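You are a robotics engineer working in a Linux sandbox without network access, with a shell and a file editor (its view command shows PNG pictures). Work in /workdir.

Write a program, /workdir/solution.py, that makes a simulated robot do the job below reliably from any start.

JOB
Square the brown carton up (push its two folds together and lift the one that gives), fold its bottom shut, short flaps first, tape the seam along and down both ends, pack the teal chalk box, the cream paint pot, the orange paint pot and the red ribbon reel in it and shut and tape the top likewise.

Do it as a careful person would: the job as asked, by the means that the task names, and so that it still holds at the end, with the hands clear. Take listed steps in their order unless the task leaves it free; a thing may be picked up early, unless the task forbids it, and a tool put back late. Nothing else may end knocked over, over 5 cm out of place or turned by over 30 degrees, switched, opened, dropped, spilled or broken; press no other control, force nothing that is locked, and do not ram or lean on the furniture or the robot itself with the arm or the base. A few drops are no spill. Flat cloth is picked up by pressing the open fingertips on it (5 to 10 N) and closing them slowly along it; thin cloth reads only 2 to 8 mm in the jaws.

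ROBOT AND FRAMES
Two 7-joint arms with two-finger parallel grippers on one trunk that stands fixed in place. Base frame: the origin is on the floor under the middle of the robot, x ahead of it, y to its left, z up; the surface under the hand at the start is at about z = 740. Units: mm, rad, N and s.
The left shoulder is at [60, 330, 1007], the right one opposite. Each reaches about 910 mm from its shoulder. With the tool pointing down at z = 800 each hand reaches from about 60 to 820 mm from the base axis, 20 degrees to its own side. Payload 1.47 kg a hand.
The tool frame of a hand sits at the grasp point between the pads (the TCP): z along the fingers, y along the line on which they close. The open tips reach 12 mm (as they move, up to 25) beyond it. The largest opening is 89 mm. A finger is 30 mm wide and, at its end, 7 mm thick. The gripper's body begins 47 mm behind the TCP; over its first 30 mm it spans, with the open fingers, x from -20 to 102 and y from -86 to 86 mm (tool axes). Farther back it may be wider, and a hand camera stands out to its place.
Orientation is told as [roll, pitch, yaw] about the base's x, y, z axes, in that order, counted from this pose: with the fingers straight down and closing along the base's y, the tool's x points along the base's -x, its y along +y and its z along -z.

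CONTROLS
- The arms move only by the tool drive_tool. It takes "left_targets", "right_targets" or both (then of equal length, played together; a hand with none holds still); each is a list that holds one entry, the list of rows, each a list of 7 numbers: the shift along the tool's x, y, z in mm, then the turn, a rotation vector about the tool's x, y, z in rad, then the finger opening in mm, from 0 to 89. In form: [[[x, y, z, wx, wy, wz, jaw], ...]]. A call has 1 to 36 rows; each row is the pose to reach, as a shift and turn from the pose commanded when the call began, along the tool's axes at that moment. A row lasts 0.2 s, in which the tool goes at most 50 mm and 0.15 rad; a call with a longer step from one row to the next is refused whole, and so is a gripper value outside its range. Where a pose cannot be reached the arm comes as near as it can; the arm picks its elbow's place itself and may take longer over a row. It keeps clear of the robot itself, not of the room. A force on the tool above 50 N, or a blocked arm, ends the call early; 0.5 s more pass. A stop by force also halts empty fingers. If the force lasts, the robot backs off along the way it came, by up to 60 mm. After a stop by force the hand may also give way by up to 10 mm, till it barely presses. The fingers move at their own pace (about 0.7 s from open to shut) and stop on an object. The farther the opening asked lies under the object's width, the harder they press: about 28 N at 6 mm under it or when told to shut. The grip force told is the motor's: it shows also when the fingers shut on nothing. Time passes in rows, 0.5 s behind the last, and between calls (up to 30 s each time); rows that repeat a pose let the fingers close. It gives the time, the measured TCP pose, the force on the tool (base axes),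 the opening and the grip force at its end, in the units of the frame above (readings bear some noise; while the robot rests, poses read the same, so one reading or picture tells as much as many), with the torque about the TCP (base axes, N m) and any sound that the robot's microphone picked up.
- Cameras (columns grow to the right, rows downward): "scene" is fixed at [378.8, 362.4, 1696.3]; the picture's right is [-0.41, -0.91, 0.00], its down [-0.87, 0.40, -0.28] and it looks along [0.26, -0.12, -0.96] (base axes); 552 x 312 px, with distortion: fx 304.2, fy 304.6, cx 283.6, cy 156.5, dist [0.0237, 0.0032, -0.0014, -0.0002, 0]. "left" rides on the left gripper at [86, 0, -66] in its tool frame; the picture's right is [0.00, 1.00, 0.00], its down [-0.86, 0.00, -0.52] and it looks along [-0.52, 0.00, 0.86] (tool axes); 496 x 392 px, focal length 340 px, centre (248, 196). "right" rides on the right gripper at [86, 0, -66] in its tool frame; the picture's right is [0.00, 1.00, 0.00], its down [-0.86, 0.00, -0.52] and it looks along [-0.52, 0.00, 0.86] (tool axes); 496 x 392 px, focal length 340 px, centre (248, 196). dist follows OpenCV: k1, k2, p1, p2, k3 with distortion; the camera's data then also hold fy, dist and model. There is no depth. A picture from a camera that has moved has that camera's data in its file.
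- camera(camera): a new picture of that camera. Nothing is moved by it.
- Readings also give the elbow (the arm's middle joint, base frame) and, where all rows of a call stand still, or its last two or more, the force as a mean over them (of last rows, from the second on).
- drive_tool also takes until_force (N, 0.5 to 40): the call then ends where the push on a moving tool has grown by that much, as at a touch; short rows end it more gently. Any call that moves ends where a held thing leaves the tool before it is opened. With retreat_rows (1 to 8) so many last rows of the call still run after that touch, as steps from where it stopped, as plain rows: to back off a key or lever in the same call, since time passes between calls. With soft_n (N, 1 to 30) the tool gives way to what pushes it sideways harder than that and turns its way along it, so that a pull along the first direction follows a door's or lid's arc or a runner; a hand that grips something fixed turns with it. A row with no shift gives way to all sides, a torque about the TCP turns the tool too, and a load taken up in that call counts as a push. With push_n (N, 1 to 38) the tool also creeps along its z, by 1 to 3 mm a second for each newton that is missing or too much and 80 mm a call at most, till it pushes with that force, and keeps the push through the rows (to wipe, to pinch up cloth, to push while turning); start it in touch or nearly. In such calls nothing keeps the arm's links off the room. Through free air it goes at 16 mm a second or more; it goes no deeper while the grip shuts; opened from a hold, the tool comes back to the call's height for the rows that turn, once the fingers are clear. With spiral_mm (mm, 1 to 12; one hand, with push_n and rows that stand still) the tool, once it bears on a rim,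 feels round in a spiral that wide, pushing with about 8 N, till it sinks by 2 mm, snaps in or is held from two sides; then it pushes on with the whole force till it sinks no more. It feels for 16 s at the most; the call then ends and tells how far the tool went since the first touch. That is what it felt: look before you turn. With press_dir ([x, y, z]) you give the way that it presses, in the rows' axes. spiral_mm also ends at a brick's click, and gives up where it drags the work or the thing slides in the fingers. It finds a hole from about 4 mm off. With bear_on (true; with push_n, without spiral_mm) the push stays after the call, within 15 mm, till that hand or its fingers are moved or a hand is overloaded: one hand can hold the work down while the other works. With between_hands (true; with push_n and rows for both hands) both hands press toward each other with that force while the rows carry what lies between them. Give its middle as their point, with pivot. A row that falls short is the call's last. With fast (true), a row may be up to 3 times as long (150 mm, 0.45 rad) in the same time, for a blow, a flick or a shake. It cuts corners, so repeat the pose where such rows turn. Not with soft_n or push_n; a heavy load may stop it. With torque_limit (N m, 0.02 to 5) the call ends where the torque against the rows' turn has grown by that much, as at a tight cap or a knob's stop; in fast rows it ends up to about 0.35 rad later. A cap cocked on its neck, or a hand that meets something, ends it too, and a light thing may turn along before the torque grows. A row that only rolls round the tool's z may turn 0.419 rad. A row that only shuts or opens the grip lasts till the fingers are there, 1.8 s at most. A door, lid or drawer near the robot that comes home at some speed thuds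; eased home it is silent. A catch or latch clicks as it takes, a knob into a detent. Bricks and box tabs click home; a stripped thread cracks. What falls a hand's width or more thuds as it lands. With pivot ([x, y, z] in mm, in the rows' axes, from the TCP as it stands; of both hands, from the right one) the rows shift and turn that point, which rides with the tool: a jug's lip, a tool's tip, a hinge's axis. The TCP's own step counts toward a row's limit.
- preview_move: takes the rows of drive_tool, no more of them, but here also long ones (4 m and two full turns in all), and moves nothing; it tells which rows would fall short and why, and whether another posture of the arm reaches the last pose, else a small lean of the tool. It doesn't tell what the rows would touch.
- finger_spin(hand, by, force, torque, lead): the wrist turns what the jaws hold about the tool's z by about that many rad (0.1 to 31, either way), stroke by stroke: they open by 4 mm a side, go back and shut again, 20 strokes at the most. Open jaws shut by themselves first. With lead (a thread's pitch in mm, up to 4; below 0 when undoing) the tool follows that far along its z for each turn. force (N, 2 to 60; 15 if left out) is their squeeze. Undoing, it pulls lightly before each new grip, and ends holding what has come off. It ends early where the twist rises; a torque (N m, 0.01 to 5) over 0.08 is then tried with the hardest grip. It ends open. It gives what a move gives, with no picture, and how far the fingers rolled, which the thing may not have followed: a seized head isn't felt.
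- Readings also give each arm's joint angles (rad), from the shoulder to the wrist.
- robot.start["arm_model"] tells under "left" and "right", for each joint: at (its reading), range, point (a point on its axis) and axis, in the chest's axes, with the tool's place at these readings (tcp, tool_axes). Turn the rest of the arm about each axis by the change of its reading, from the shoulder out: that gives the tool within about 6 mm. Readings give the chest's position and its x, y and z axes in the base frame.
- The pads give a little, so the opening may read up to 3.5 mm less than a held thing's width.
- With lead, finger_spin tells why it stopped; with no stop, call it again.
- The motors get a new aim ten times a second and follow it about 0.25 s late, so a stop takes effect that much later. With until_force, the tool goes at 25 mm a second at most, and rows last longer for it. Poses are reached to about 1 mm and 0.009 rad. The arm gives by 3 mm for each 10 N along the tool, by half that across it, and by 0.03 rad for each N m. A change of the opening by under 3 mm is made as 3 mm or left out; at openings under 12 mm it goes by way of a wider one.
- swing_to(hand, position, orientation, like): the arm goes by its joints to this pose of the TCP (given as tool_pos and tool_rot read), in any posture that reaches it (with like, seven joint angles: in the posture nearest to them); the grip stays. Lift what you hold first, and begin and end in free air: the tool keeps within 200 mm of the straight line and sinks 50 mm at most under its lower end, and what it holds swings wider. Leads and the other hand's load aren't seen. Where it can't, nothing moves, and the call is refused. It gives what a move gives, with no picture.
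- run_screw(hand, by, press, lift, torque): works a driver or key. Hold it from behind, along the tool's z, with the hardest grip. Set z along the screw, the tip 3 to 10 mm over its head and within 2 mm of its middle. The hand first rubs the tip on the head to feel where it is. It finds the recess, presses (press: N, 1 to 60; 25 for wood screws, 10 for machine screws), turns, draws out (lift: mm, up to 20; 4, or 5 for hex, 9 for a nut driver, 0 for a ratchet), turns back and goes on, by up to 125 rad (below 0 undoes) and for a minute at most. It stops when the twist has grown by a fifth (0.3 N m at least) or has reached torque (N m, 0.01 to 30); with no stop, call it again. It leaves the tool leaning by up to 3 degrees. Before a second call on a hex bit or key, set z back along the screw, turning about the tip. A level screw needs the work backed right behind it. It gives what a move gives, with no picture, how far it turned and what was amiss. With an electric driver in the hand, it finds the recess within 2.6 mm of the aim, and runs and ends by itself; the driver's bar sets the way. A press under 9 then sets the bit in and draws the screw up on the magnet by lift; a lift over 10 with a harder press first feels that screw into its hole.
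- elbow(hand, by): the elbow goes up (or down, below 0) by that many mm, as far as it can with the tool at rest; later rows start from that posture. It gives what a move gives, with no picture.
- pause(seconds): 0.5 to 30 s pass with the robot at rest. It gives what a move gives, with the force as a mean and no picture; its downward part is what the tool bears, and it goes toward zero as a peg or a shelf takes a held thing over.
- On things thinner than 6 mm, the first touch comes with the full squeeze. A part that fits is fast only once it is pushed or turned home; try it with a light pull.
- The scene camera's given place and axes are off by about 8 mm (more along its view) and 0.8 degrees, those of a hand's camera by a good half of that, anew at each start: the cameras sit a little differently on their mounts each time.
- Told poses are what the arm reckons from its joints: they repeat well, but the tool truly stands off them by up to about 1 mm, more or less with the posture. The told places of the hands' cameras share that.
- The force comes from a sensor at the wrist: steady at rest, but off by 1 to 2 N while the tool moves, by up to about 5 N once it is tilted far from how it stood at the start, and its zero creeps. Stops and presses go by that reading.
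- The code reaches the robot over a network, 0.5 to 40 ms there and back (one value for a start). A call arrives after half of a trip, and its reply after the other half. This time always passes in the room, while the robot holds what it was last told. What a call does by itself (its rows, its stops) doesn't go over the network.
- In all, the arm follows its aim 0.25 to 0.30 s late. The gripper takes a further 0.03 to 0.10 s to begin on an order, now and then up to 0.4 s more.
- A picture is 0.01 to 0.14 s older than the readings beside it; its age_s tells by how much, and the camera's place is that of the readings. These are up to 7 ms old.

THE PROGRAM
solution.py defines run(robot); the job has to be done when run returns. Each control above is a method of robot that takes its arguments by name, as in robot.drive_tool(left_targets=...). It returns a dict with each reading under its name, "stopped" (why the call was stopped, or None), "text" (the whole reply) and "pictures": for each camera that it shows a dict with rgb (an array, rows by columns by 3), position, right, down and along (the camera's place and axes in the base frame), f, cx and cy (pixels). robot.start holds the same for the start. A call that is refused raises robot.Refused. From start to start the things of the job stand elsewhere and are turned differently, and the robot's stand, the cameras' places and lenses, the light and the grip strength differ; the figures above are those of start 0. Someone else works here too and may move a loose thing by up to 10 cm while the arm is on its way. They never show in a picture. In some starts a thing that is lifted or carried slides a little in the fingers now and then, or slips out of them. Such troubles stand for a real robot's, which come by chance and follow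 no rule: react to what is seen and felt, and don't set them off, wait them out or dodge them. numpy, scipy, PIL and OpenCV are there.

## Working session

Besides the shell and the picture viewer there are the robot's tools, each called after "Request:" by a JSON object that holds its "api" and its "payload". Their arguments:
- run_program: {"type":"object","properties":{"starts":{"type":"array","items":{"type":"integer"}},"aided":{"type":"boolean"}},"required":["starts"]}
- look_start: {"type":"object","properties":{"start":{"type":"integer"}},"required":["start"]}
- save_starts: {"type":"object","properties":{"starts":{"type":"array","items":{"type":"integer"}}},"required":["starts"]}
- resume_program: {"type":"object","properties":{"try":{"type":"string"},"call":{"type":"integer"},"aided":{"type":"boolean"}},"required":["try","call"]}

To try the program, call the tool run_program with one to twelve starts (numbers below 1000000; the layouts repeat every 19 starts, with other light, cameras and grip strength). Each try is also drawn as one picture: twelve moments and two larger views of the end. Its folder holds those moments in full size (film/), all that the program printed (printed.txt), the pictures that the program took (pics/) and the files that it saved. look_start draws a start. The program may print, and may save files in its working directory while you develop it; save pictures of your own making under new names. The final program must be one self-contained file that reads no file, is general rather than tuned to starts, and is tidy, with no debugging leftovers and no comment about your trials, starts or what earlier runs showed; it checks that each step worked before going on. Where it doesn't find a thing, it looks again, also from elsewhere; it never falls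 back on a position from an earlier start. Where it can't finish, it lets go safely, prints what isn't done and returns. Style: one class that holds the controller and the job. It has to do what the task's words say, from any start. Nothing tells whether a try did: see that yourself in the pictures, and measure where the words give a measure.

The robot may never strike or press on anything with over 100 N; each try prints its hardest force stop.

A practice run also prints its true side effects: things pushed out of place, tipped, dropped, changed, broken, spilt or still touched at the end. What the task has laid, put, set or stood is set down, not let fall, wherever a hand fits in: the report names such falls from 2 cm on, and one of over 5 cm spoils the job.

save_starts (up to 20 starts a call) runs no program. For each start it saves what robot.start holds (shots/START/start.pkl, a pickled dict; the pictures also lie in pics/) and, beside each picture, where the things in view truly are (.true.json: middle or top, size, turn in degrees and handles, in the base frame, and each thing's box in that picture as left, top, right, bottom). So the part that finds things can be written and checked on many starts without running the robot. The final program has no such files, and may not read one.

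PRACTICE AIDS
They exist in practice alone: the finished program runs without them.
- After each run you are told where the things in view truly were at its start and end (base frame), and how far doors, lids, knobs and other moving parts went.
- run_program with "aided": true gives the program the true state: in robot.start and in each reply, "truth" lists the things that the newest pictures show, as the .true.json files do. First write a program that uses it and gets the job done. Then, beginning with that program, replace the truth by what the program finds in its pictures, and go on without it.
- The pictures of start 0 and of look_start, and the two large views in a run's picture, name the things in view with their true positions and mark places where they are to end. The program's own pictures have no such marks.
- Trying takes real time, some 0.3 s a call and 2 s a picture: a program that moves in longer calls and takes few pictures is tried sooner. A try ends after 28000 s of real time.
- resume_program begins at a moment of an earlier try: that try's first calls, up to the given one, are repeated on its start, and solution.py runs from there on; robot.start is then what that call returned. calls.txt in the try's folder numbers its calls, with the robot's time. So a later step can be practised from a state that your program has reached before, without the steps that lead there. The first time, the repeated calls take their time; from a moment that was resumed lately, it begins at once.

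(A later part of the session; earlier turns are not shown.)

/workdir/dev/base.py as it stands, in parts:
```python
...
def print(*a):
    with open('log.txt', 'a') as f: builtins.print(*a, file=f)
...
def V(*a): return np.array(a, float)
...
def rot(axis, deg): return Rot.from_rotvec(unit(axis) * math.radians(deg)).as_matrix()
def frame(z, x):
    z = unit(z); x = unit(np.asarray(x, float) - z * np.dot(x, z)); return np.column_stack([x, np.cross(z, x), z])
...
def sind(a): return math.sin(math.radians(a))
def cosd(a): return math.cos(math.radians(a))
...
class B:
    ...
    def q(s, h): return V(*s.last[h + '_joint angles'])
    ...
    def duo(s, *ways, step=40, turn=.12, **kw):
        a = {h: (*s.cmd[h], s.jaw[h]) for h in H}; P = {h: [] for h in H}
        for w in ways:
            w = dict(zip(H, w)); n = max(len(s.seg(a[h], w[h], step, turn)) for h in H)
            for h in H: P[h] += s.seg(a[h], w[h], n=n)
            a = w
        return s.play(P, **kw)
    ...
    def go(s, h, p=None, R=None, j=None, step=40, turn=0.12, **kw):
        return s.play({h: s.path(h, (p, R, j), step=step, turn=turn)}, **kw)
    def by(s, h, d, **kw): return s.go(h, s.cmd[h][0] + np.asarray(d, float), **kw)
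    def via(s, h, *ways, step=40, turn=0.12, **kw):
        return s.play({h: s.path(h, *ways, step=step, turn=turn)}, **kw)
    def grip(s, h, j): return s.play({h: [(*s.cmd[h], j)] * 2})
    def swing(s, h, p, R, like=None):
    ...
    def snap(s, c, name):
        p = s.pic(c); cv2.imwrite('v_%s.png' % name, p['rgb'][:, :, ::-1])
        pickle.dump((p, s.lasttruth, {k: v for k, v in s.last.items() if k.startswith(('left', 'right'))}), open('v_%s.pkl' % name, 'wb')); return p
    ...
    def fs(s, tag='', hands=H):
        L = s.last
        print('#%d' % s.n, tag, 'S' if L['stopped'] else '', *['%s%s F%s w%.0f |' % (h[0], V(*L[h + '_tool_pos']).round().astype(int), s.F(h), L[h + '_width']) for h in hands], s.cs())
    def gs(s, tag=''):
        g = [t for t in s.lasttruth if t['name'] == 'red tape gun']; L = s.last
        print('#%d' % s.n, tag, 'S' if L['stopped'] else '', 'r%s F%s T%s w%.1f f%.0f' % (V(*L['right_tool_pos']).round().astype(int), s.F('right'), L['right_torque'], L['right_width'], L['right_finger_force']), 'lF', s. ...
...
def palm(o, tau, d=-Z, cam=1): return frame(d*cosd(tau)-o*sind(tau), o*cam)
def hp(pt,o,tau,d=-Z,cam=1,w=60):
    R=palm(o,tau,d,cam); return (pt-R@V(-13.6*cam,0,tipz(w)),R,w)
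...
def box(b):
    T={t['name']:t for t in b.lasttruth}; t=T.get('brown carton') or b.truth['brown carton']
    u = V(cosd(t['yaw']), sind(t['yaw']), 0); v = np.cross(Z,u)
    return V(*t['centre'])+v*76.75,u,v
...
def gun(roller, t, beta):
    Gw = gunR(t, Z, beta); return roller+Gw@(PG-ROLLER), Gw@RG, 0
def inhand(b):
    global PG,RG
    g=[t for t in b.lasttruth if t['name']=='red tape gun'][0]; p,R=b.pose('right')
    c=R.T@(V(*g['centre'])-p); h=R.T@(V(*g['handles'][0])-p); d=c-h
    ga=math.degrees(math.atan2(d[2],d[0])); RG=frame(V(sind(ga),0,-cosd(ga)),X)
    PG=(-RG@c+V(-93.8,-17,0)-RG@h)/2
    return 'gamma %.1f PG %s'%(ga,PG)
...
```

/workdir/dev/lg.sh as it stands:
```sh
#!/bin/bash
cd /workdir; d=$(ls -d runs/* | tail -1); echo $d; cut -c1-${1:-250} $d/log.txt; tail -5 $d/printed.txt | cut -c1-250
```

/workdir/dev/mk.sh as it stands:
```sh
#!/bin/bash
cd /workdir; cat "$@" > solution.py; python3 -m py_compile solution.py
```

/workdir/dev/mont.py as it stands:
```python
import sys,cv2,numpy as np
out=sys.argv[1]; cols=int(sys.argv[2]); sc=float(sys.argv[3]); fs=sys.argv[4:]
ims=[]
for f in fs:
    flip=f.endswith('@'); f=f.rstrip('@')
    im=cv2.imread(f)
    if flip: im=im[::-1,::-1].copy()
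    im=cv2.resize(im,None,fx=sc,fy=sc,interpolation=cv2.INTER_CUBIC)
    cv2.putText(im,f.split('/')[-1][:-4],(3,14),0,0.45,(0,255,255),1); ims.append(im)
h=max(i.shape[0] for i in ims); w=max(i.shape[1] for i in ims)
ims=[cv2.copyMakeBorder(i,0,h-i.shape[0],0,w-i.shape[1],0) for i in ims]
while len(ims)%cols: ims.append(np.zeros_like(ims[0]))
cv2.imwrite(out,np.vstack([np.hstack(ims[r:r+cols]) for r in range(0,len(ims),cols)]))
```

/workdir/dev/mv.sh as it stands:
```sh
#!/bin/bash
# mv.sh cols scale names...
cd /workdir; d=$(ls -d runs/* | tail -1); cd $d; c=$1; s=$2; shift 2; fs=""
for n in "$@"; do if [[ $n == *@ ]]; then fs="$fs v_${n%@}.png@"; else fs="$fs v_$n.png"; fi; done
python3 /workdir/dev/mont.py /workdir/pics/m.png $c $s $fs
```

View /workdir/pics/m.png

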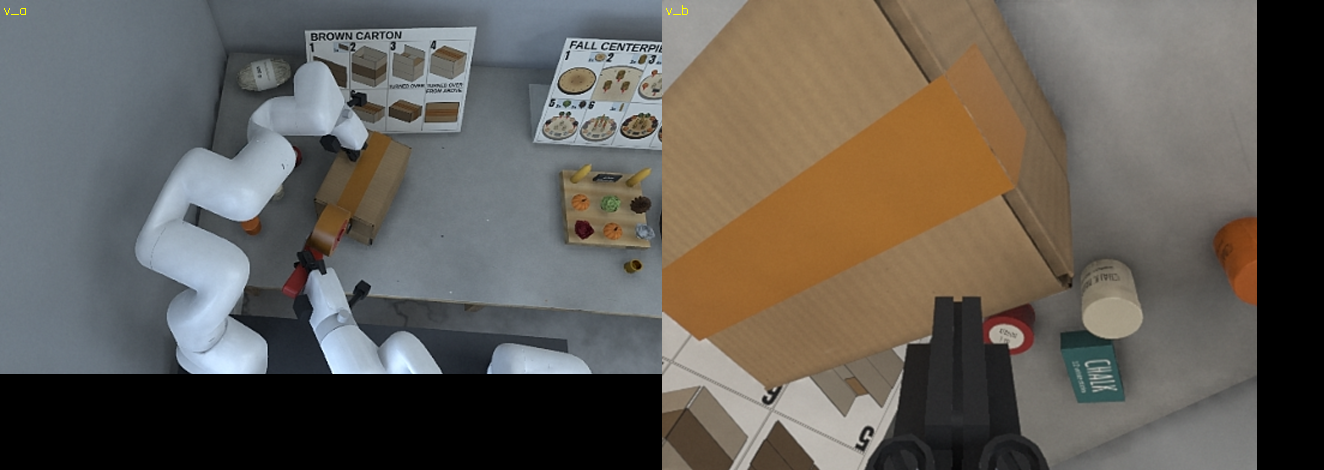

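```bash
cd /workdir
tail -6 runs/032_start1/calls.txt
cat > dev/e22.py <<'E'
def tumble(b,c0,y0,c1,y1,half,zc,d0=55,tau=25):
    def P(c,yaw,ph,gap):
        u=V(cosd(yaw),sind(yaw),0); v=np.cross(Z,u); d=u*sind(ph)-Z*cosd(ph)
        return hp(c+v*(half+gap),v,tau,d),hp(c-v*(half+gap),-v,tau,d)
    b.duo(P(c0+Z*150,y0,20,30),P(c0+Z*30,y0,d0,25),P(c0,y0,d0,25),step=30); b.fs('beside'); print(b.q('left').round(1).tolist(),b.q('right').round(1).tolist())
    b.duo(P(c0,y0,d0,2),step=6); b.duo(P(c0,y0,d0,-4),step=2); b.fs('squeeze')
    up=lambda c:V(c[0],c[1],zc)
    b.duo(P(up(c0),y0,d0,-4),*[P(up(c0+(c1-c0)*k/18),y0+(y1-y0)*k/18,d0-5*k,-4) for k in range(1,19)],step=15,turn=.1); b.fs('turned'); print(b.q('left').round(1).tolist(),b.q('right').round(1).tolist())
    b.duo(P(c1+Z*5,y1,d0-90,-4),step=10); b.fs('low'); b.duo(P(c1,y1,d0-90,-4),step=2); b.fs('down')
    b.duo(P(c1,y1,d0-90,3),step=2); b.duo(P(c1,y1,d0-90,25),P(c1+Z*120,y1,0,35),step=15); b.fs('away')
def run(robot):
    b = B(robot); b.snap('scene','0'); print(inhand(b))
    c,u,v=box(b); yaw=b.truth['brown carton']['yaw']
    b.go('left',c+v*200+Z*220,palm(v,10),60)
    G = rot(Z, 14); o=V(459,-300,769); R=G@frame(V(sind(20),0,-cosd(20)),X); p=o+G@V(-65,-17,0); nose=o+G@V(150,-17,-29)
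    arc=lambda a: nose+rot(G@Y,a)@(p-nose)
    b.go('right',*gun(V(450,-150,980),-u,85),turn=.1); b.go('right',arc(30)+Z*150,R,turn=.1); b.gs('over'); print(inhand(b),b.q('right').round(1).tolist())
    b.go('right',arc(27),step=20); b.go('right',arc(22),step=3); b.gs('touch'); b.grip('right',20)
    b.via('right',*[(arc(a),) for a in (18,14,10,6,3,0)],step=6); b.gs('flat'); b.grip('right',45); b.by('right',Z*200); b.gs('free')
    b.swing('right',c-v*200+Z*220,palm(-v,10))
    tumble(b,c,yaw,V(530,40,853.5),0,78.5,920); b.snap('scene','a')
    tumble(b,V(530,40,853.5),0,V(500,40,791.5),0,78.5,875); b.snap('scene','b')
E
dev/mk.sh dev/base.py dev/e22.py
```

```text
163 285.3 s drive_tool
164 288.8 s drive_tool
165 290.6 s drive_tool
166 291.5 s drive_tool
167 295.1 s swing_to
168 295.1 s camera
```

Request:
{"api": "resume_program", "payload": {"try": "032_start1", "call": 166, "aided": true}}

```text
start 1: the program ran to its end; ended at 355 s after 29 calls; force stops 0; side effects: none; picture: runs/033_start1/film.png
truly, at the start (base frame, mm): brown carton middle [499.0, 70.0, 742.0], turned -95.0 degrees; teal chalk box middle [579.0, 355.0, 752.0], turned 55.0 degrees; brown carton inside top [457.0, 73.0, 819.0], turned -95.0 degrees; cream paint pot middle [490.0, 285.0, 767.0], turned 79.0 degrees; orange paint pot middle [388.0, 333.0, 767.0], turned 154.0 degrees; red ribbon reel middle [592.0, 251.0, 755.0], turned 109.0 degrees; brown carton back wall middle [487.0, -80.0, 751.0], turned to 178.0 degrees (shut 90.0, open 0.0); brown carton back bottom flap middle [401.0, -73.0, 751.0], turned to 0.0 degrees (shut 90.0, open 0.0); brown carton back top flap middle [573.0, -87.0, 751.0], turned to 0.0 degrees (shut 90.0, open 0.0);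 brown carton front bottom flap middle [413.0, 76.0, 742.0], turned to -0.0 degrees (shut 90.0, open 0.0); brown carton left wall middle [502.0, 105.0, 748.0], turned to 2.0 degrees (shut 90.0, open 0.0); brown carton left bottom flap middle [420.0, 111.0, 748.0], turned to 0.0 degrees (shut 90.0, open 0.0); brown carton front top flap middle [585.0, 63.0, 742.0], turned to -0.0 degrees (shut 90.0, open 0.0); red tape gun middle [459.0, -300.0, 769.0], turned 14.0 degrees; brown carton left top flap middle [584.0, 98.0, 748.0], turned to 0.0 degrees (shut 90.0, open 0.0); carton leaflet middle [784.0, 4.0, 873.0], turned -85.0 degrees
truly, at the end (base frame, mm): brown carton middle [501.0, -37.0, 790.0], turned -180.0 degrees; teal chalk box middle [579.0, 355.0, 752.0], turned 55.0 degrees; brown carton inside top [501.0, 40.0, 748.0], turned -180.0 degrees; cream paint pot middle [490.0, 285.0, 767.0], turned 79.0 degrees; orange paint pot middle [388.0, 333.0, 767.0], turned 154.0 degrees; brown carton front top flap middle [501.0, -37.0, 876.0], turned to -0.0 degrees (shut 90.0, open 0.0); brown carton back top flap middle [500.0, 116.0, 876.0], turned to 0.6 degrees (shut 90.0, open 0.0); brown carton back wall middle [500.0, 116.0, 790.0], turned to 90.2 degrees (shut 90.0, open 0.0); brown carton right top flap middle [389.0, 39.0, 872.0], turned to 0.7 degrees (shut 90.0, open 0.0); brown carton left top flap middle [612.0, 40.0, 872.0], turned to 0.0 degrees (shut 90.0, open 0.0); brown carton front bottom flap middle [501.0, 1.0, 742.0], turned to 90.2 degrees (shut 90.0, open 0.0); brown carton back bottom flap middle [500.0, 78.0, 742.0], turned to 90.2 degrees (shut 90.0, open 0.0); brown carton right wall middle [389.0, 40.0, 790.0], turned to 89.8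 degrees (shut 90.0, open 0.0); brown carton left wall middle [612.0, 40.0, 790.0], turned to 89.8 degrees (shut 90.0, open 0.0); brown carton right bottom flap middle [427.0, 40.0, 746.0], turned to 89.9 degrees (shut 90.0, open 0.0); brown carton left bottom flap middle [574.0, 40.0, 746.0], turned to 89.9 degrees (shut 90.0, open 0.0)
truly, parts that move: brown carton back wall turns from 90 (shut) to 0 (open) degrees: 178 at the start, 90.2 to 178 on the way, 90.2 at the end; brown carton back bottom flap turns from 90 (shut) to 0 (open) degrees: 0 at the start, 0 to 90.3 on the way, 90.2 at the end; brown carton back top flap turns from 90 (shut) to 0 (open) degrees: 0 at the start, 0 to 0.6 on the way, 0.6 at the end; brown carton front bottom flap turns from 90 (shut) to 0 (open) degrees: -0 at the start, -0 to 90.3 on the way, 90.2 at the end; brown carton left wall turns from 90 (shut) to 0 (open) degrees: 2 at the start, 2 to 89.8 on the way, 89.8 at the end; brown carton left bottom flap turns from 90 (shut) to 0 (open) degrees: 0 at the start, 0 to 90 on the way, 89.9 at the end; brown carton front top flap turns from 90 (shut) to 0 (open) degrees: -0 at the start, -0.1 to -0 on the way, -0 at the end; brown carton left top flap turns from 90 (shut) to 0 (open) degrees: 0 at the start, 0 to 0 on the way, 0 at the end
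```

```bash
cd /workdir; rm pics/m.png; dev/lg.sh 170; dev/mv.sh 2 1.2 a b
```

```text
runs/033_start1
gamma 44.7 PG [-68.4 -17.2  -3.1]
#4 over  r[ 442 -321 1022] F[-0.2 -0.7 -4.3] T[-0.05, 0.3, 0.05] w22.0 f20 lF [ 0.2 -0.2 -0.3] ([499.0, -289.0, 996.0], 13.0, 25, [[421.0, -326.0, 1036.0]])
gamma 44.9 PG [-67.8 -17.6  -3.4] [0.6, -0.7, -0.5, 2.5, -0.4, 0.9, 0.1]
#6 touch  r[ 426 -326  849] F[-0.8 -0.8 -0.4] T[-0.06, -0.31, -0.01] w22.0 f19 lF [ 0.4 -0.1 -0.1] ([483.0, -294.0, 824.0], 14.0, 23, [[404.0, -331.0, 862.0]])
#8 flat  r[ 400 -332  770] F[-2.6 -0.2  6.7] T[0.09, -0.09, 0.0] w22.0 f6 lF [0.1 0.4 0. ] ([457.0, -300.0, 769.0], 14.0, 0, [[371.0, -339.0, 769.0]])
#10 free  r[ 400 -332  969] F[-0.1 -0.1 -0.1] T[0.03, -0.01, 0.01] w44.9 f0 lF [ 0.7  0.  -0.1] ([457.0, -300.0, 769.0], 14.0, 0, [[371.0, -339.0, 769.0]])
#12 beside  l[522 174 872] F[ 0.9  0.8 -0.1] w60 | r[433 -59 871] F[ 0.4 -1.1  0.2] w60 | C[460 -18 864] y-21 t90 bB=90.3 fB=90.2 lB=90 lW=89.8 rB=90 rW=89.8
[0.5, 0.0, -0.4, 2.5, 2.0, 0.7, -0.6] [-0.8, -0.9, 1.8, 2.8, 0.1, -0.5, 2.9]
#14 squeeze  l[514 152 872] F[ 3.5  7.8 -0.2] w60 | r[443 -37 871] F[-3.1 -8.   1.4] w60 | C[462 -19 864] y-21 t90 bB=90.3 fB=90.2 lB=90 lW=89.8 rB=90 rW=89.8
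#15 turned  l[538 141 931] F[ 0.5  7.1 -0.9] w60 | r[539 -61 931] F[-1.  -7.6 -0.5] w60 | C[532 -37 920] y-19 t90 bB=90.3 fB=90.2 lB=90 lW=89.8 rB=90 rW=89.8
[0.3, 0.6, -0.3, 1.4, 0.6, 1.7, 1.7] [-0.1, 0.7, 0.5, 1.4, 0.3, 1.6, 2.0]
#16 low  l[539 141 869] F[ 0.5  6.9 -0.6] w60 | r[539 -61 868] F[-0.3 -7.6 -0.8] w60 | C[532 -37 857] y-4 t90 bB=90.3 fB=90.2 lB=90 lW=89.8 rB=90 rW=89.8
#17 down  l[540 140 866] F[0.7 6.7 2. ] w60 | r[539 -61 865] F[-0.4 -8.6  2.3] w60 | C[532 -37 854] y27 t90 bB=90.3 fB=90.2 lB=90 lW=89.8 rB=90 rW=89.8
#19 away  l[530 175 987] F[ 0.   0.  -0.3] w60 | r[530 -95 986] F[-0.6 -0.5 -0.5] w60 | C[531 -37 853] y90 t90 bB=90.3 fB=90.2 lB=90 lW=89.8 rB=90 rW=89.8
#21 beside  l[520 165 861] F[ 0.8  1.2 -0.3] w60 | r[519 -85 861] F[ 0.3 -1.3 -0.1] w60 | C[531 -37 853] y90 t90 bB=90.3 fB=90.2 lW=89.8 rB=90 rW=89.8
[0.8, 0.0, -0.4, 2.5, 2.7, 0.5, -1.0] [-0.3, 0.6, 0.9, 2.6, 0.2, -1.0, 1.3]
#23 squeeze  l[520 141 861] F[0.8 8.8 0.8] w60 | r[520 -61 861] F[ 0.  -7.9  1.5] w60 | C[533 -37 853] y91 t90 bB=90.3 fB=90.2 lW=89.8 rB=90 rW=89.8
#24 turned  l[510 141 886] F[ 0.6  6.7 -0.8] w60 | r[509 -61 885] F[ 0.5 -7.7 -0.5] w60 | C[502 -37 872] y180 t89 bB=90.3 fB=90.2 lW=89.8 rB=89.9 rW=89.8
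[0.5, 0.6, -0.5, 1.6, 0.7, 1.6, 1.6] [-0.3, 0.7, 0.8, 1.6, 0.2, 1.4, 2.1]
#25 low  l[509 141 807] F[ 0.6  7.7 -0.9] w60 | r[509 -61 806] F[-0.5 -8.4 -0.7] w60 | C[502 -37 794] y180 t89 bB=90.2 fB=90.2 lW=89.8 rB=89.9 rW=89.8
#26 down  l[509 142 802] F[ 0.2  8.1 -0.5] w60 | r[510 -60 802] F[-0.6 -8.4  1.6] w60 | C[502 -36 790] y-180 t90 bB=90.2 fB=90.2 lW=89.8 rB=89.9 rW=89.8
#28 away  l[500 174 926] F[0.5 0.1 0. ] w60 | r[500 -95 925] F[ 0.3 -0.5 -0.5] w60 | C[501 -37 790] y-180 t90 bB=90.2 fB=90.2 lW=89.8 rB=89.9 rW=89.8
```

View /workdir/pics/m.png

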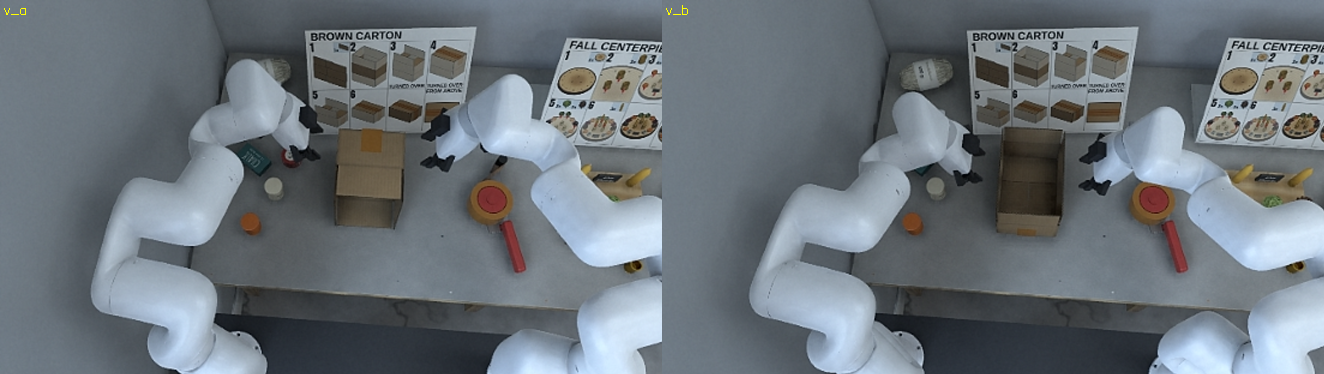

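```bash
cd /workdir; ls; ls dev; cat dev/base.py
```

```text
__pycache__
dev
pics
runs
shots
solution.py
start0
base.py
e1.py
e10.py
e11.py
e12.py
e13.py
e14.py
e15.py
e16.py
e17.py
e18.py
e19.py
e2.py
e20.py
e21.py
e22.py
e3.py
e4.py
e5.py
e6.py
e7.py
e8.py
e9.py
lg.sh
mk.sh
mont.py
mv.sh
vis.py
import numpy as np, re, cv2, math, json, builtins, pickle
from scipy.spatial.transform import Rotation as Rot
np.set_printoptions(precision=1, suppress=True, linewidth=200)
def print(*a):
    with open('log.txt', 'a') as f: builtins.print(*a, file=f)
R0 = np.diag([-1.0, 1.0, -1.0])
def V(*a): return np.array(a, float)
def unit(v):
    v = np.asarray(v, float); return v / np.linalg.norm(v)
def rpy2R(r): return Rot.from_euler('xyz', r).as_matrix() @ R0
def R2rpy(R): return Rot.from_matrix(R @ R0).as_euler('xyz')
def rot(axis, deg): return Rot.from_rotvec(unit(axis) * math.radians(deg)).as_matrix()
def frame(z, x):
    z = unit(z); x = unit(np.asarray(x, float) - z * np.dot(x, z)); return np.column_stack([x, np.cross(z, x), z])
def tipz(w): return math.sqrt(55 ** 2 - (w / 2 - 9) ** 2) - 29.9
def sind(a): return math.sin(math.radians(a))
def cosd(a): return math.cos(math.radians(a))
X, Y, Z = np.eye(3)
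H = ('left', 'right')
MODEL = {'left': {'at': [-0.72693, -0.65101, 0.50702, 2.1656, 0.30002, 1.56312, 2.82848], 'range': [[-3.05433, 3.05433], [-2.02458, 2.05949], [-3.05433, 3.05433], [-0.05236, 3.15905], [-3.05433, 3.05433], [-1.65806, 3.10669], [-3.05433, 3.05433]], 'point': [[60.0, 330.0, 0.0], [60.0, 330.0, 0.0], [-72.7, 212.0, 233.1], [-28.5, 217.2, 260.9], [304.9, 301.1, 332.6], [304.9, 301.1, 332.6], [377.3, 324.4, 235.6]], 'axis': [[0.0, 0.0, -1.0], [-0.6645, 0.7473, 0.0], [0.4529, 0.4027, -0.7955], [-0.2922, 0.9099, 0.2943], [-0.9514, -0.3078, 0.007], [-0.3078, 0.9515, -0.0013], [-0.0011, 0.001, 1.0]], 'slides': [False, False, False, False, False, False, False], 'tcp': [377.5, 324.2, 85.8], 'tool_axes': [[-1.0, 0.0001, -0.0011], [0.0001, 1.0, -0.001], [0.0011, -0.001, -1.0]]}, 'right': {'at': [0.48293, -0.00716, 0.09495, 1.93714, 0.0007, 1.21143, -2.56406], 'range': [[-3.05433, 3.05433], [-2.02458, 2.05949], [-3.05433, 3.05433], [-0.05236, 3.15905], [-3.05433, 3.05433], [-1.65806, 3.10669], [-3.05433, 3.05433]], 'point': [[60.0, -330.0, 0.0], [60.0, -330.0, 0.0], [58.1, -331.0, 293.0], [102.1, -302.3, 293.4], [393.5, -112.3, 245.6], [393.5, -112.3, 245.6], [457.2, -70.8, 148.6]], 'axis': [[0.0, 0.0, 1.0], [-0.4644, 0.8856, 0.0], [-0.0064, -0.0033, 1.0], [-0.5462, 0.8377, -0.0007], [0.7844, 0.5112, -0.3514], [-0.546, 0.8378, 0.0], [0.0002, 0.0001, -1.0]], 'slides': [False, False, False, False, False, False, False], 'tcp': [457.3, -70.8, -1.2], 'tool_axes': [[-1.0, -0.0001, -0.0002], [-0.0001, 1.0, 0.0001], [0.0002, 0.0001, -1.0]]}}
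class Arm:
    def __init__(s, m, chest=(0, 0, 1007)):
        s.q0 = V(*m['at']); s.lo, s.hi = np.array(m['range']).T
        s.pt = np.array(m['point']) + V(*chest); s.ax = np.array([unit(a) for a in m['axis']])
        s.tcp = V(*m['tcp']) + V(*chest); s.R = Rot.from_matrix(np.array(m['tool_axes']).T).as_matrix()
        s.K = [np.array([[0, -a[2], a[1]], [a[2], 0, -a[0]], [-a[1], a[0], 0]]) for a in s.ax]
        s.K2 = [k @ k for k in s.K]
    def fk(s, q):
        R = np.eye(3); t = np.zeros(3); P = []; A = []
        for i in range(7):
            P.append(R @ s.pt[i] + t); A.append(R @ s.ax[i]); d = q[i] - s.q0[i]
            R = R @ (np.eye(3) + math.sin(d) * s.K[i] + (1 - math.cos(d)) * s.K2[i]); t = P[-1] - R @ s.pt[i]
        return R @ s.tcp + t, R @ s.R, np.array(P), np.array(A)
    def ik(s, p, R, q, pull=0.0, iters=60):
        q = np.array(q, float)
        for it in range(iters):
            pc, Rc, P, A = s.fk(q)
            e = np.r_[(p - pc) / 300, Rot.from_matrix(R @ Rc.T).as_rotvec()]
            err = np.linalg.norm(e)
            if err < 1e-3 and (not pull or it > iters - 15): break
            J = np.vstack([np.cross(A, pc - P).T / 300, A.T])
            Ji = J.T @ np.linalg.inv(J @ J.T + 1e-3 * np.eye(6))
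            dq = Ji @ e
            if pull and it < iters - 15:
                g = -q * V(0, 0, 1, 0, .15, 0, 0) + 3 * (np.maximum(0, s.lo + .35 - q) - np.maximum(0, q - s.hi + .35))
                dq += pull * (g - Ji @ (J @ g))
            q = np.clip(q + dq * min(1, 0.4 / max(np.abs(dq).max(), 1e-9)), s.lo + .02, s.hi - .02)
        return q, err
    def solve(s, p, R):
        out = []
        d = p - s.pt[0]; q1 = math.atan2(d[1], d[0]) * np.sign(s.ax[0][2])
        for q5 in (0, 1.4, -1.4):
            for q7 in (0, 2, -2):
                q, err = s.ik(p, R, [q1, 0.1, 0, 1.8, q5, 1.2, q7], pull=0.3)
                if err < 3e-3 and all(np.abs(q - o).max() > .2 for o in out): out.append(q)
        return sorted(out, key=lambda q: q[2] ** 2 + .15 * q[4] ** 2 + .05 * q[6] ** 2 + (q[0] - q1) ** 2 * .3)
class B:
    def __init__(s, robot):
        s.r = robot; s.last = robot.start; s.cmd = {}; s.jaw = {}; s.truth = {}; s.n = 0
        s.take(robot.start)
        s.arm = {h: Arm(robot.start.get('arm_model', MODEL)[h]) for h in H}
        for h in H:
            s.sync(h); s.jaw[h] = min(89, s.last[h + '_width'])
            if s.last[h + '_finger_force'] > 5: s.jaw[h] = 0
        s.n = 0
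    def take(s, rep):
        s.n += 1
        if 'left_tool_pos' in rep: s.last = rep
        s.lasttruth = rep.get('truth') or []
        for t in s.lasttruth: s.truth[t['name']] = t
        for k in rep:
            if not (k.startswith(('left', 'right', 'chest', 'stop')) or k in ('stopped', 'text', 'clock', 'truth', 'pictures', 'taken', 'arm_model')): print('   >>', k, str(rep[k])[:200])
        return rep
    def pose(s, h): return V(*s.last[h + '_tool_pos']), rpy2R(s.last[h + '_tool_rot'])
    def sync(s, h): s.cmd[h] = s.pose(h)
    def F(s, h): return V(*s.last[h + '_ft_force'])
    def q(s, h): return V(*s.last[h + '_joint angles'])
    def rows(s, h, poses):
        p0, Ra = s.cmd[h]; out = []
        for p, R, j in poses:
            out.append([float(v) for v in (*(Ra.T @ (p - p0)), *Rot.from_matrix(Ra.T @ R).as_rotvec(), j)])
        return out
    def check(s, h):
        p, R = s.pose(h); dp = np.linalg.norm(p - s.cmd[h][0]); da = Rot.from_matrix(R.T @ s.cmd[h][1]).magnitude()
        F = np.linalg.norm(s.F(h)); T = np.linalg.norm(s.last[h + '_torque'])
        if dp > 2.5 + .9 * F or da > .02 + .05 * T + .004 * F:
            print('   OFF', h, p - s.cmd[h][0], '%.3f' % da, 'q', s.last[h + '_joint angles'], [l[:200] for l in s.last['text'].split('\n') if 'row' in l or 'reach' in l]); s.sync(h)
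    def play(s, paths, **kw):
        n = max(len(p) for p in paths.values())
        paths = {h: p + [p[-1]] * (n - len(p)) for h, p in paths.items()}
        i = 0
        while i < n:
            a = {h + '_targets': [s.rows(h, p[i:i + 36])] for h, p in paths.items()}
            rep = s.take(s.r.drive_tool(**a, **kw))
            for h, p in paths.items():
                e = p[i:i + 36][-1]; s.cmd[h] = e[:2]; s.jaw[h] = e[2]
            if rep['stopped']:
                if 'as much as was asked' not in rep['stopped']: print('STOP', rep['stopped'][:80])
                for h in paths: s.sync(h)
                if 'held thing left' in rep['stopped'] and 'until_force' not in kw:
                    i += max(0, int(re.search(r'row (\d+)', rep['stopped']).group(1)) - 2); continue
                break
            for h in paths:
                if 'push_n' in kw or 'soft_n' in kw: s.sync(h)
                else: s.check(h)
            i += 36
        return rep
    def duo(s, *ways, step=40, turn=.12, **kw):
        a = {h: (*s.cmd[h], s.jaw[h]) for h in H}; P = {h: [] for h in H}
        for w in ways:
            w = dict(zip(H, w)); n = max(len(s.seg(a[h], w[h], step, turn)) for h in H)
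            for h in H: P[h] += s.seg(a[h], w[h], n=n)
            a = w
        return s.play(P, **kw)
    def seg(s, a, b, step=40, turn=0.12, n=None):
        w = Rot.from_matrix(a[1].T @ b[1]).as_rotvec()
        if n is None: n = max(1, int(math.ceil(max(np.linalg.norm(b[0] - a[0]) / step, np.linalg.norm(w) / turn))))
        return [(a[0] + (b[0] - a[0]) * k / n, a[1] @ Rot.from_rotvec(w * k / n).as_matrix(), b[2]) for k in range(1, n + 1)]
    def path(s, h, *ways, step=40, turn=0.12):
        a = (*s.cmd[h], s.jaw[h]); out = []
        for w in ways:
            w = list(w) + [None] * (3 - len(w))
            b = tuple(a[i] if w[i] is None else w[i] for i in range(3))
            out += s.seg(a, b, step, turn); a = b
        return out
    def go(s, h, p=None, R=None, j=None, step=40, turn=0.12, **kw):
        return s.play({h: s.path(h, (p, R, j), step=step, turn=turn)}, **kw)
    def by(s, h, d, **kw): return s.go(h, s.cmd[h][0] + np.asarray(d, float), **kw)
    def via(s, h, *ways, step=40, turn=0.12, **kw):
        return s.play({h: s.path(h, *ways, step=step, turn=turn)}, **kw)
    def grip(s, h, j): return s.play({h: [(*s.cmd[h], j)] * 2})
    def swing(s, h, p, R, like=None):
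        if like is None:
            qs = s.arm[h].solve(p, R); like = qs[0] if qs else None
        kw = {} if like is None else {'like': [float(v) for v in like]}
        rep = s.take(s.r.swing_to(hand=h, position=[float(v) for v in p], orientation=[float(v) for v in R2rpy(R)], **kw))
        s.cmd[h] = (np.array(p, float), R)
        if rep['stopped']: print('STOP', rep['stopped']); s.sync(h)
        s.check(h)
        return rep
    def pic(s, c):
        return s.take(s.r.camera(camera=c))['pictures'][c]
    def snap(s, c, name):
        p = s.pic(c); cv2.imwrite('v_%s.png' % name, p['rgb'][:, :, ::-1])
        pickle.dump((p, s.lasttruth, {k: v for k, v in s.last.items() if k.startswith(('left', 'right'))}), open('v_%s.pkl' % name, 'wb')); return p
    def look(s, h, eye, at, up=Z):
        al = unit(at - eye); rt = unit(np.cross(al, up)); dn = np.cross(al, rt)
        C = np.column_stack([rt, dn, al]); Ct = np.column_stack([V(0, 1, 0), unit(V(-.856, 0, -.517)), unit(V(-.517, 0, .856))])
        R = C @ Ct.T
        return eye - R @ V(86, 0, -66), R
    def cs(s):
        T = {t['name']: t for t in s.lasttruth}; c = T.get('brown carton')
        a = ' '.join('%s%s=%g' % (n[13], {'bott': 'B', 'top ': 'T', 'wall': 'W'}[n.split(' ', 3)[3][:4]], t['now']) for n, t in sorted(T.items()) if 'now' in t and (abs(t['now']) >= 1 or 'wall' in n) and 'back wall' not in n)
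        return ('C%s y%d t%d ' % (V(*c['centre']).astype(int), c['yaw'], c['tilt']) if c else '') + a
    def fs(s, tag='', hands=H):
        L = s.last
        print('#%d' % s.n, tag, 'S' if L['stopped'] else '', *['%s%s F%s w%.0f |' % (h[0], V(*L[h + '_tool_pos']).round().astype(int), s.F(h), L[h + '_width']) for h in hands], s.cs())
    def gs(s, tag=''):
        g = [t for t in s.lasttruth if t['name'] == 'red tape gun']; L = s.last
        print('#%d' % s.n, tag, 'S' if L['stopped'] else '', 'r%s F%s T%s w%.1f f%.0f' % (V(*L['right_tool_pos']).round().astype(int), s.F('right'), L['right_torque'], L['right_width'], L['right_finger_force']), 'lF', s.F('left'), g and (g[0]['centre'], g[0]['yaw'], g[0]['tilt'], g[0].get('handles')))
ROLLER = V(141.5, -51, 0)
def gunR(t, n, beta):
    x = -cosd(beta) * t - sind(beta) * n; y = -sind(beta) * t + cosd(beta) * n
    return np.column_stack([x, y, np.cross(x, y)])

def palm(o, tau, d=-Z, cam=1): return frame(d*cosd(tau)-o*sind(tau), o*cam)
def hp(pt,o,tau,d=-Z,cam=1,w=60):
    R=palm(o,tau,d,cam); return (pt-R@V(-13.6*cam,0,tipz(w)),R,w)
def poke(P, n, R, w):
    tip = P + n*(15*abs(R[:,0]@n) + (w/2+5)*abs(R[:,1]@n))
    return (tip-R[:,2]*tipz(w),R,w)
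def flap(hinge, o, al, rho, R, w, off=0):
    f = Z*cosd(al)-o*sind(al); n = o*cosd(al)+Z*sind(al)
    return poke(hinge+f*rho+n*(3.5+off), n, R, w)
def box(b):
    T={t['name']:t for t in b.lasttruth}; t=T.get('brown carton') or b.truth['brown carton']
    u = V(cosd(t['yaw']), sind(t['yaw']), 0); v = np.cross(Z,u)
    return V(*t['centre'])+v*76.75,u,v
PG=V(-42,-20,2); RG=frame(-Z,-X)
def gun(roller, t, beta):
    Gw = gunR(t, Z, beta); return roller+Gw@(PG-ROLLER), Gw@RG, 0
def inhand(b):
    global PG,RG
    g=[t for t in b.lasttruth if t['name']=='red tape gun'][0]; p,R=b.pose('right')
    c=R.T@(V(*g['centre'])-p); h=R.T@(V(*g['handles'][0])-p); d=c-h
    ga=math.degrees(math.atan2(d[2],d[0])); RG=frame(V(sind(ga),0,-cosd(ga)),X)
    PG=(-RG@c+V(-93.8,-17,0)-RG@h)/2
    return 'gamma %.1f PG %s'%(ga,PG)
def holdflaps(b):
    c,u,v=box(b); top=c+Z*51.5
    RL=frame(-Z*cosd(25)+u*sind(25),u)
    def P(al,rho=58,dz=0):
        w=2*(75-rho*sind(al)+3.5*cosd(al)); h=rho*cosd(al)+3.5*sind(al)-3.5
        return top-u*80+Z*(h+dz)-RL@V(-15,0,tipz(w)),RL,w
    a=P(40,dz=40); b.go('left',a[0],a[1],89); b.go('left',P(40)[0],j=89,step=10)
    b.via('left',*[P(al) for al in range(42,91,4)],step=4)
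    b.by('left',-Z*9,step=2); b.fs('hold',['left'])
def gq(b,tag=''):
    L=b.last; print('#%d'%b.n,tag,'S' if L['stopped'] else '','F%s T%s w%.1f'%(b.F('right'),L['right_torque'],L['right_width']),'lF',b.F('left'),b.cs())
def mv(b,h,*ways,step=4,turn=.08,hold=3):
    P=b.path(h,*ways,step=step,turn=turn); return b.play({h:P+[P[-1]]*hold})
def peek(b,h,eye,at,name):
    for up in (-Z,Z,X,-X,Y,-Y):
        p,R=b.look(h,eye,at,up=up); qs=b.arm[h].solve(p,R)
        if qs and R[2,2]<-.2:
            try: b.swing(h,p,R,qs[0])
            except Exception as e: print(e); continue
            return b.snap(h,name)
    print('no view',name)
```

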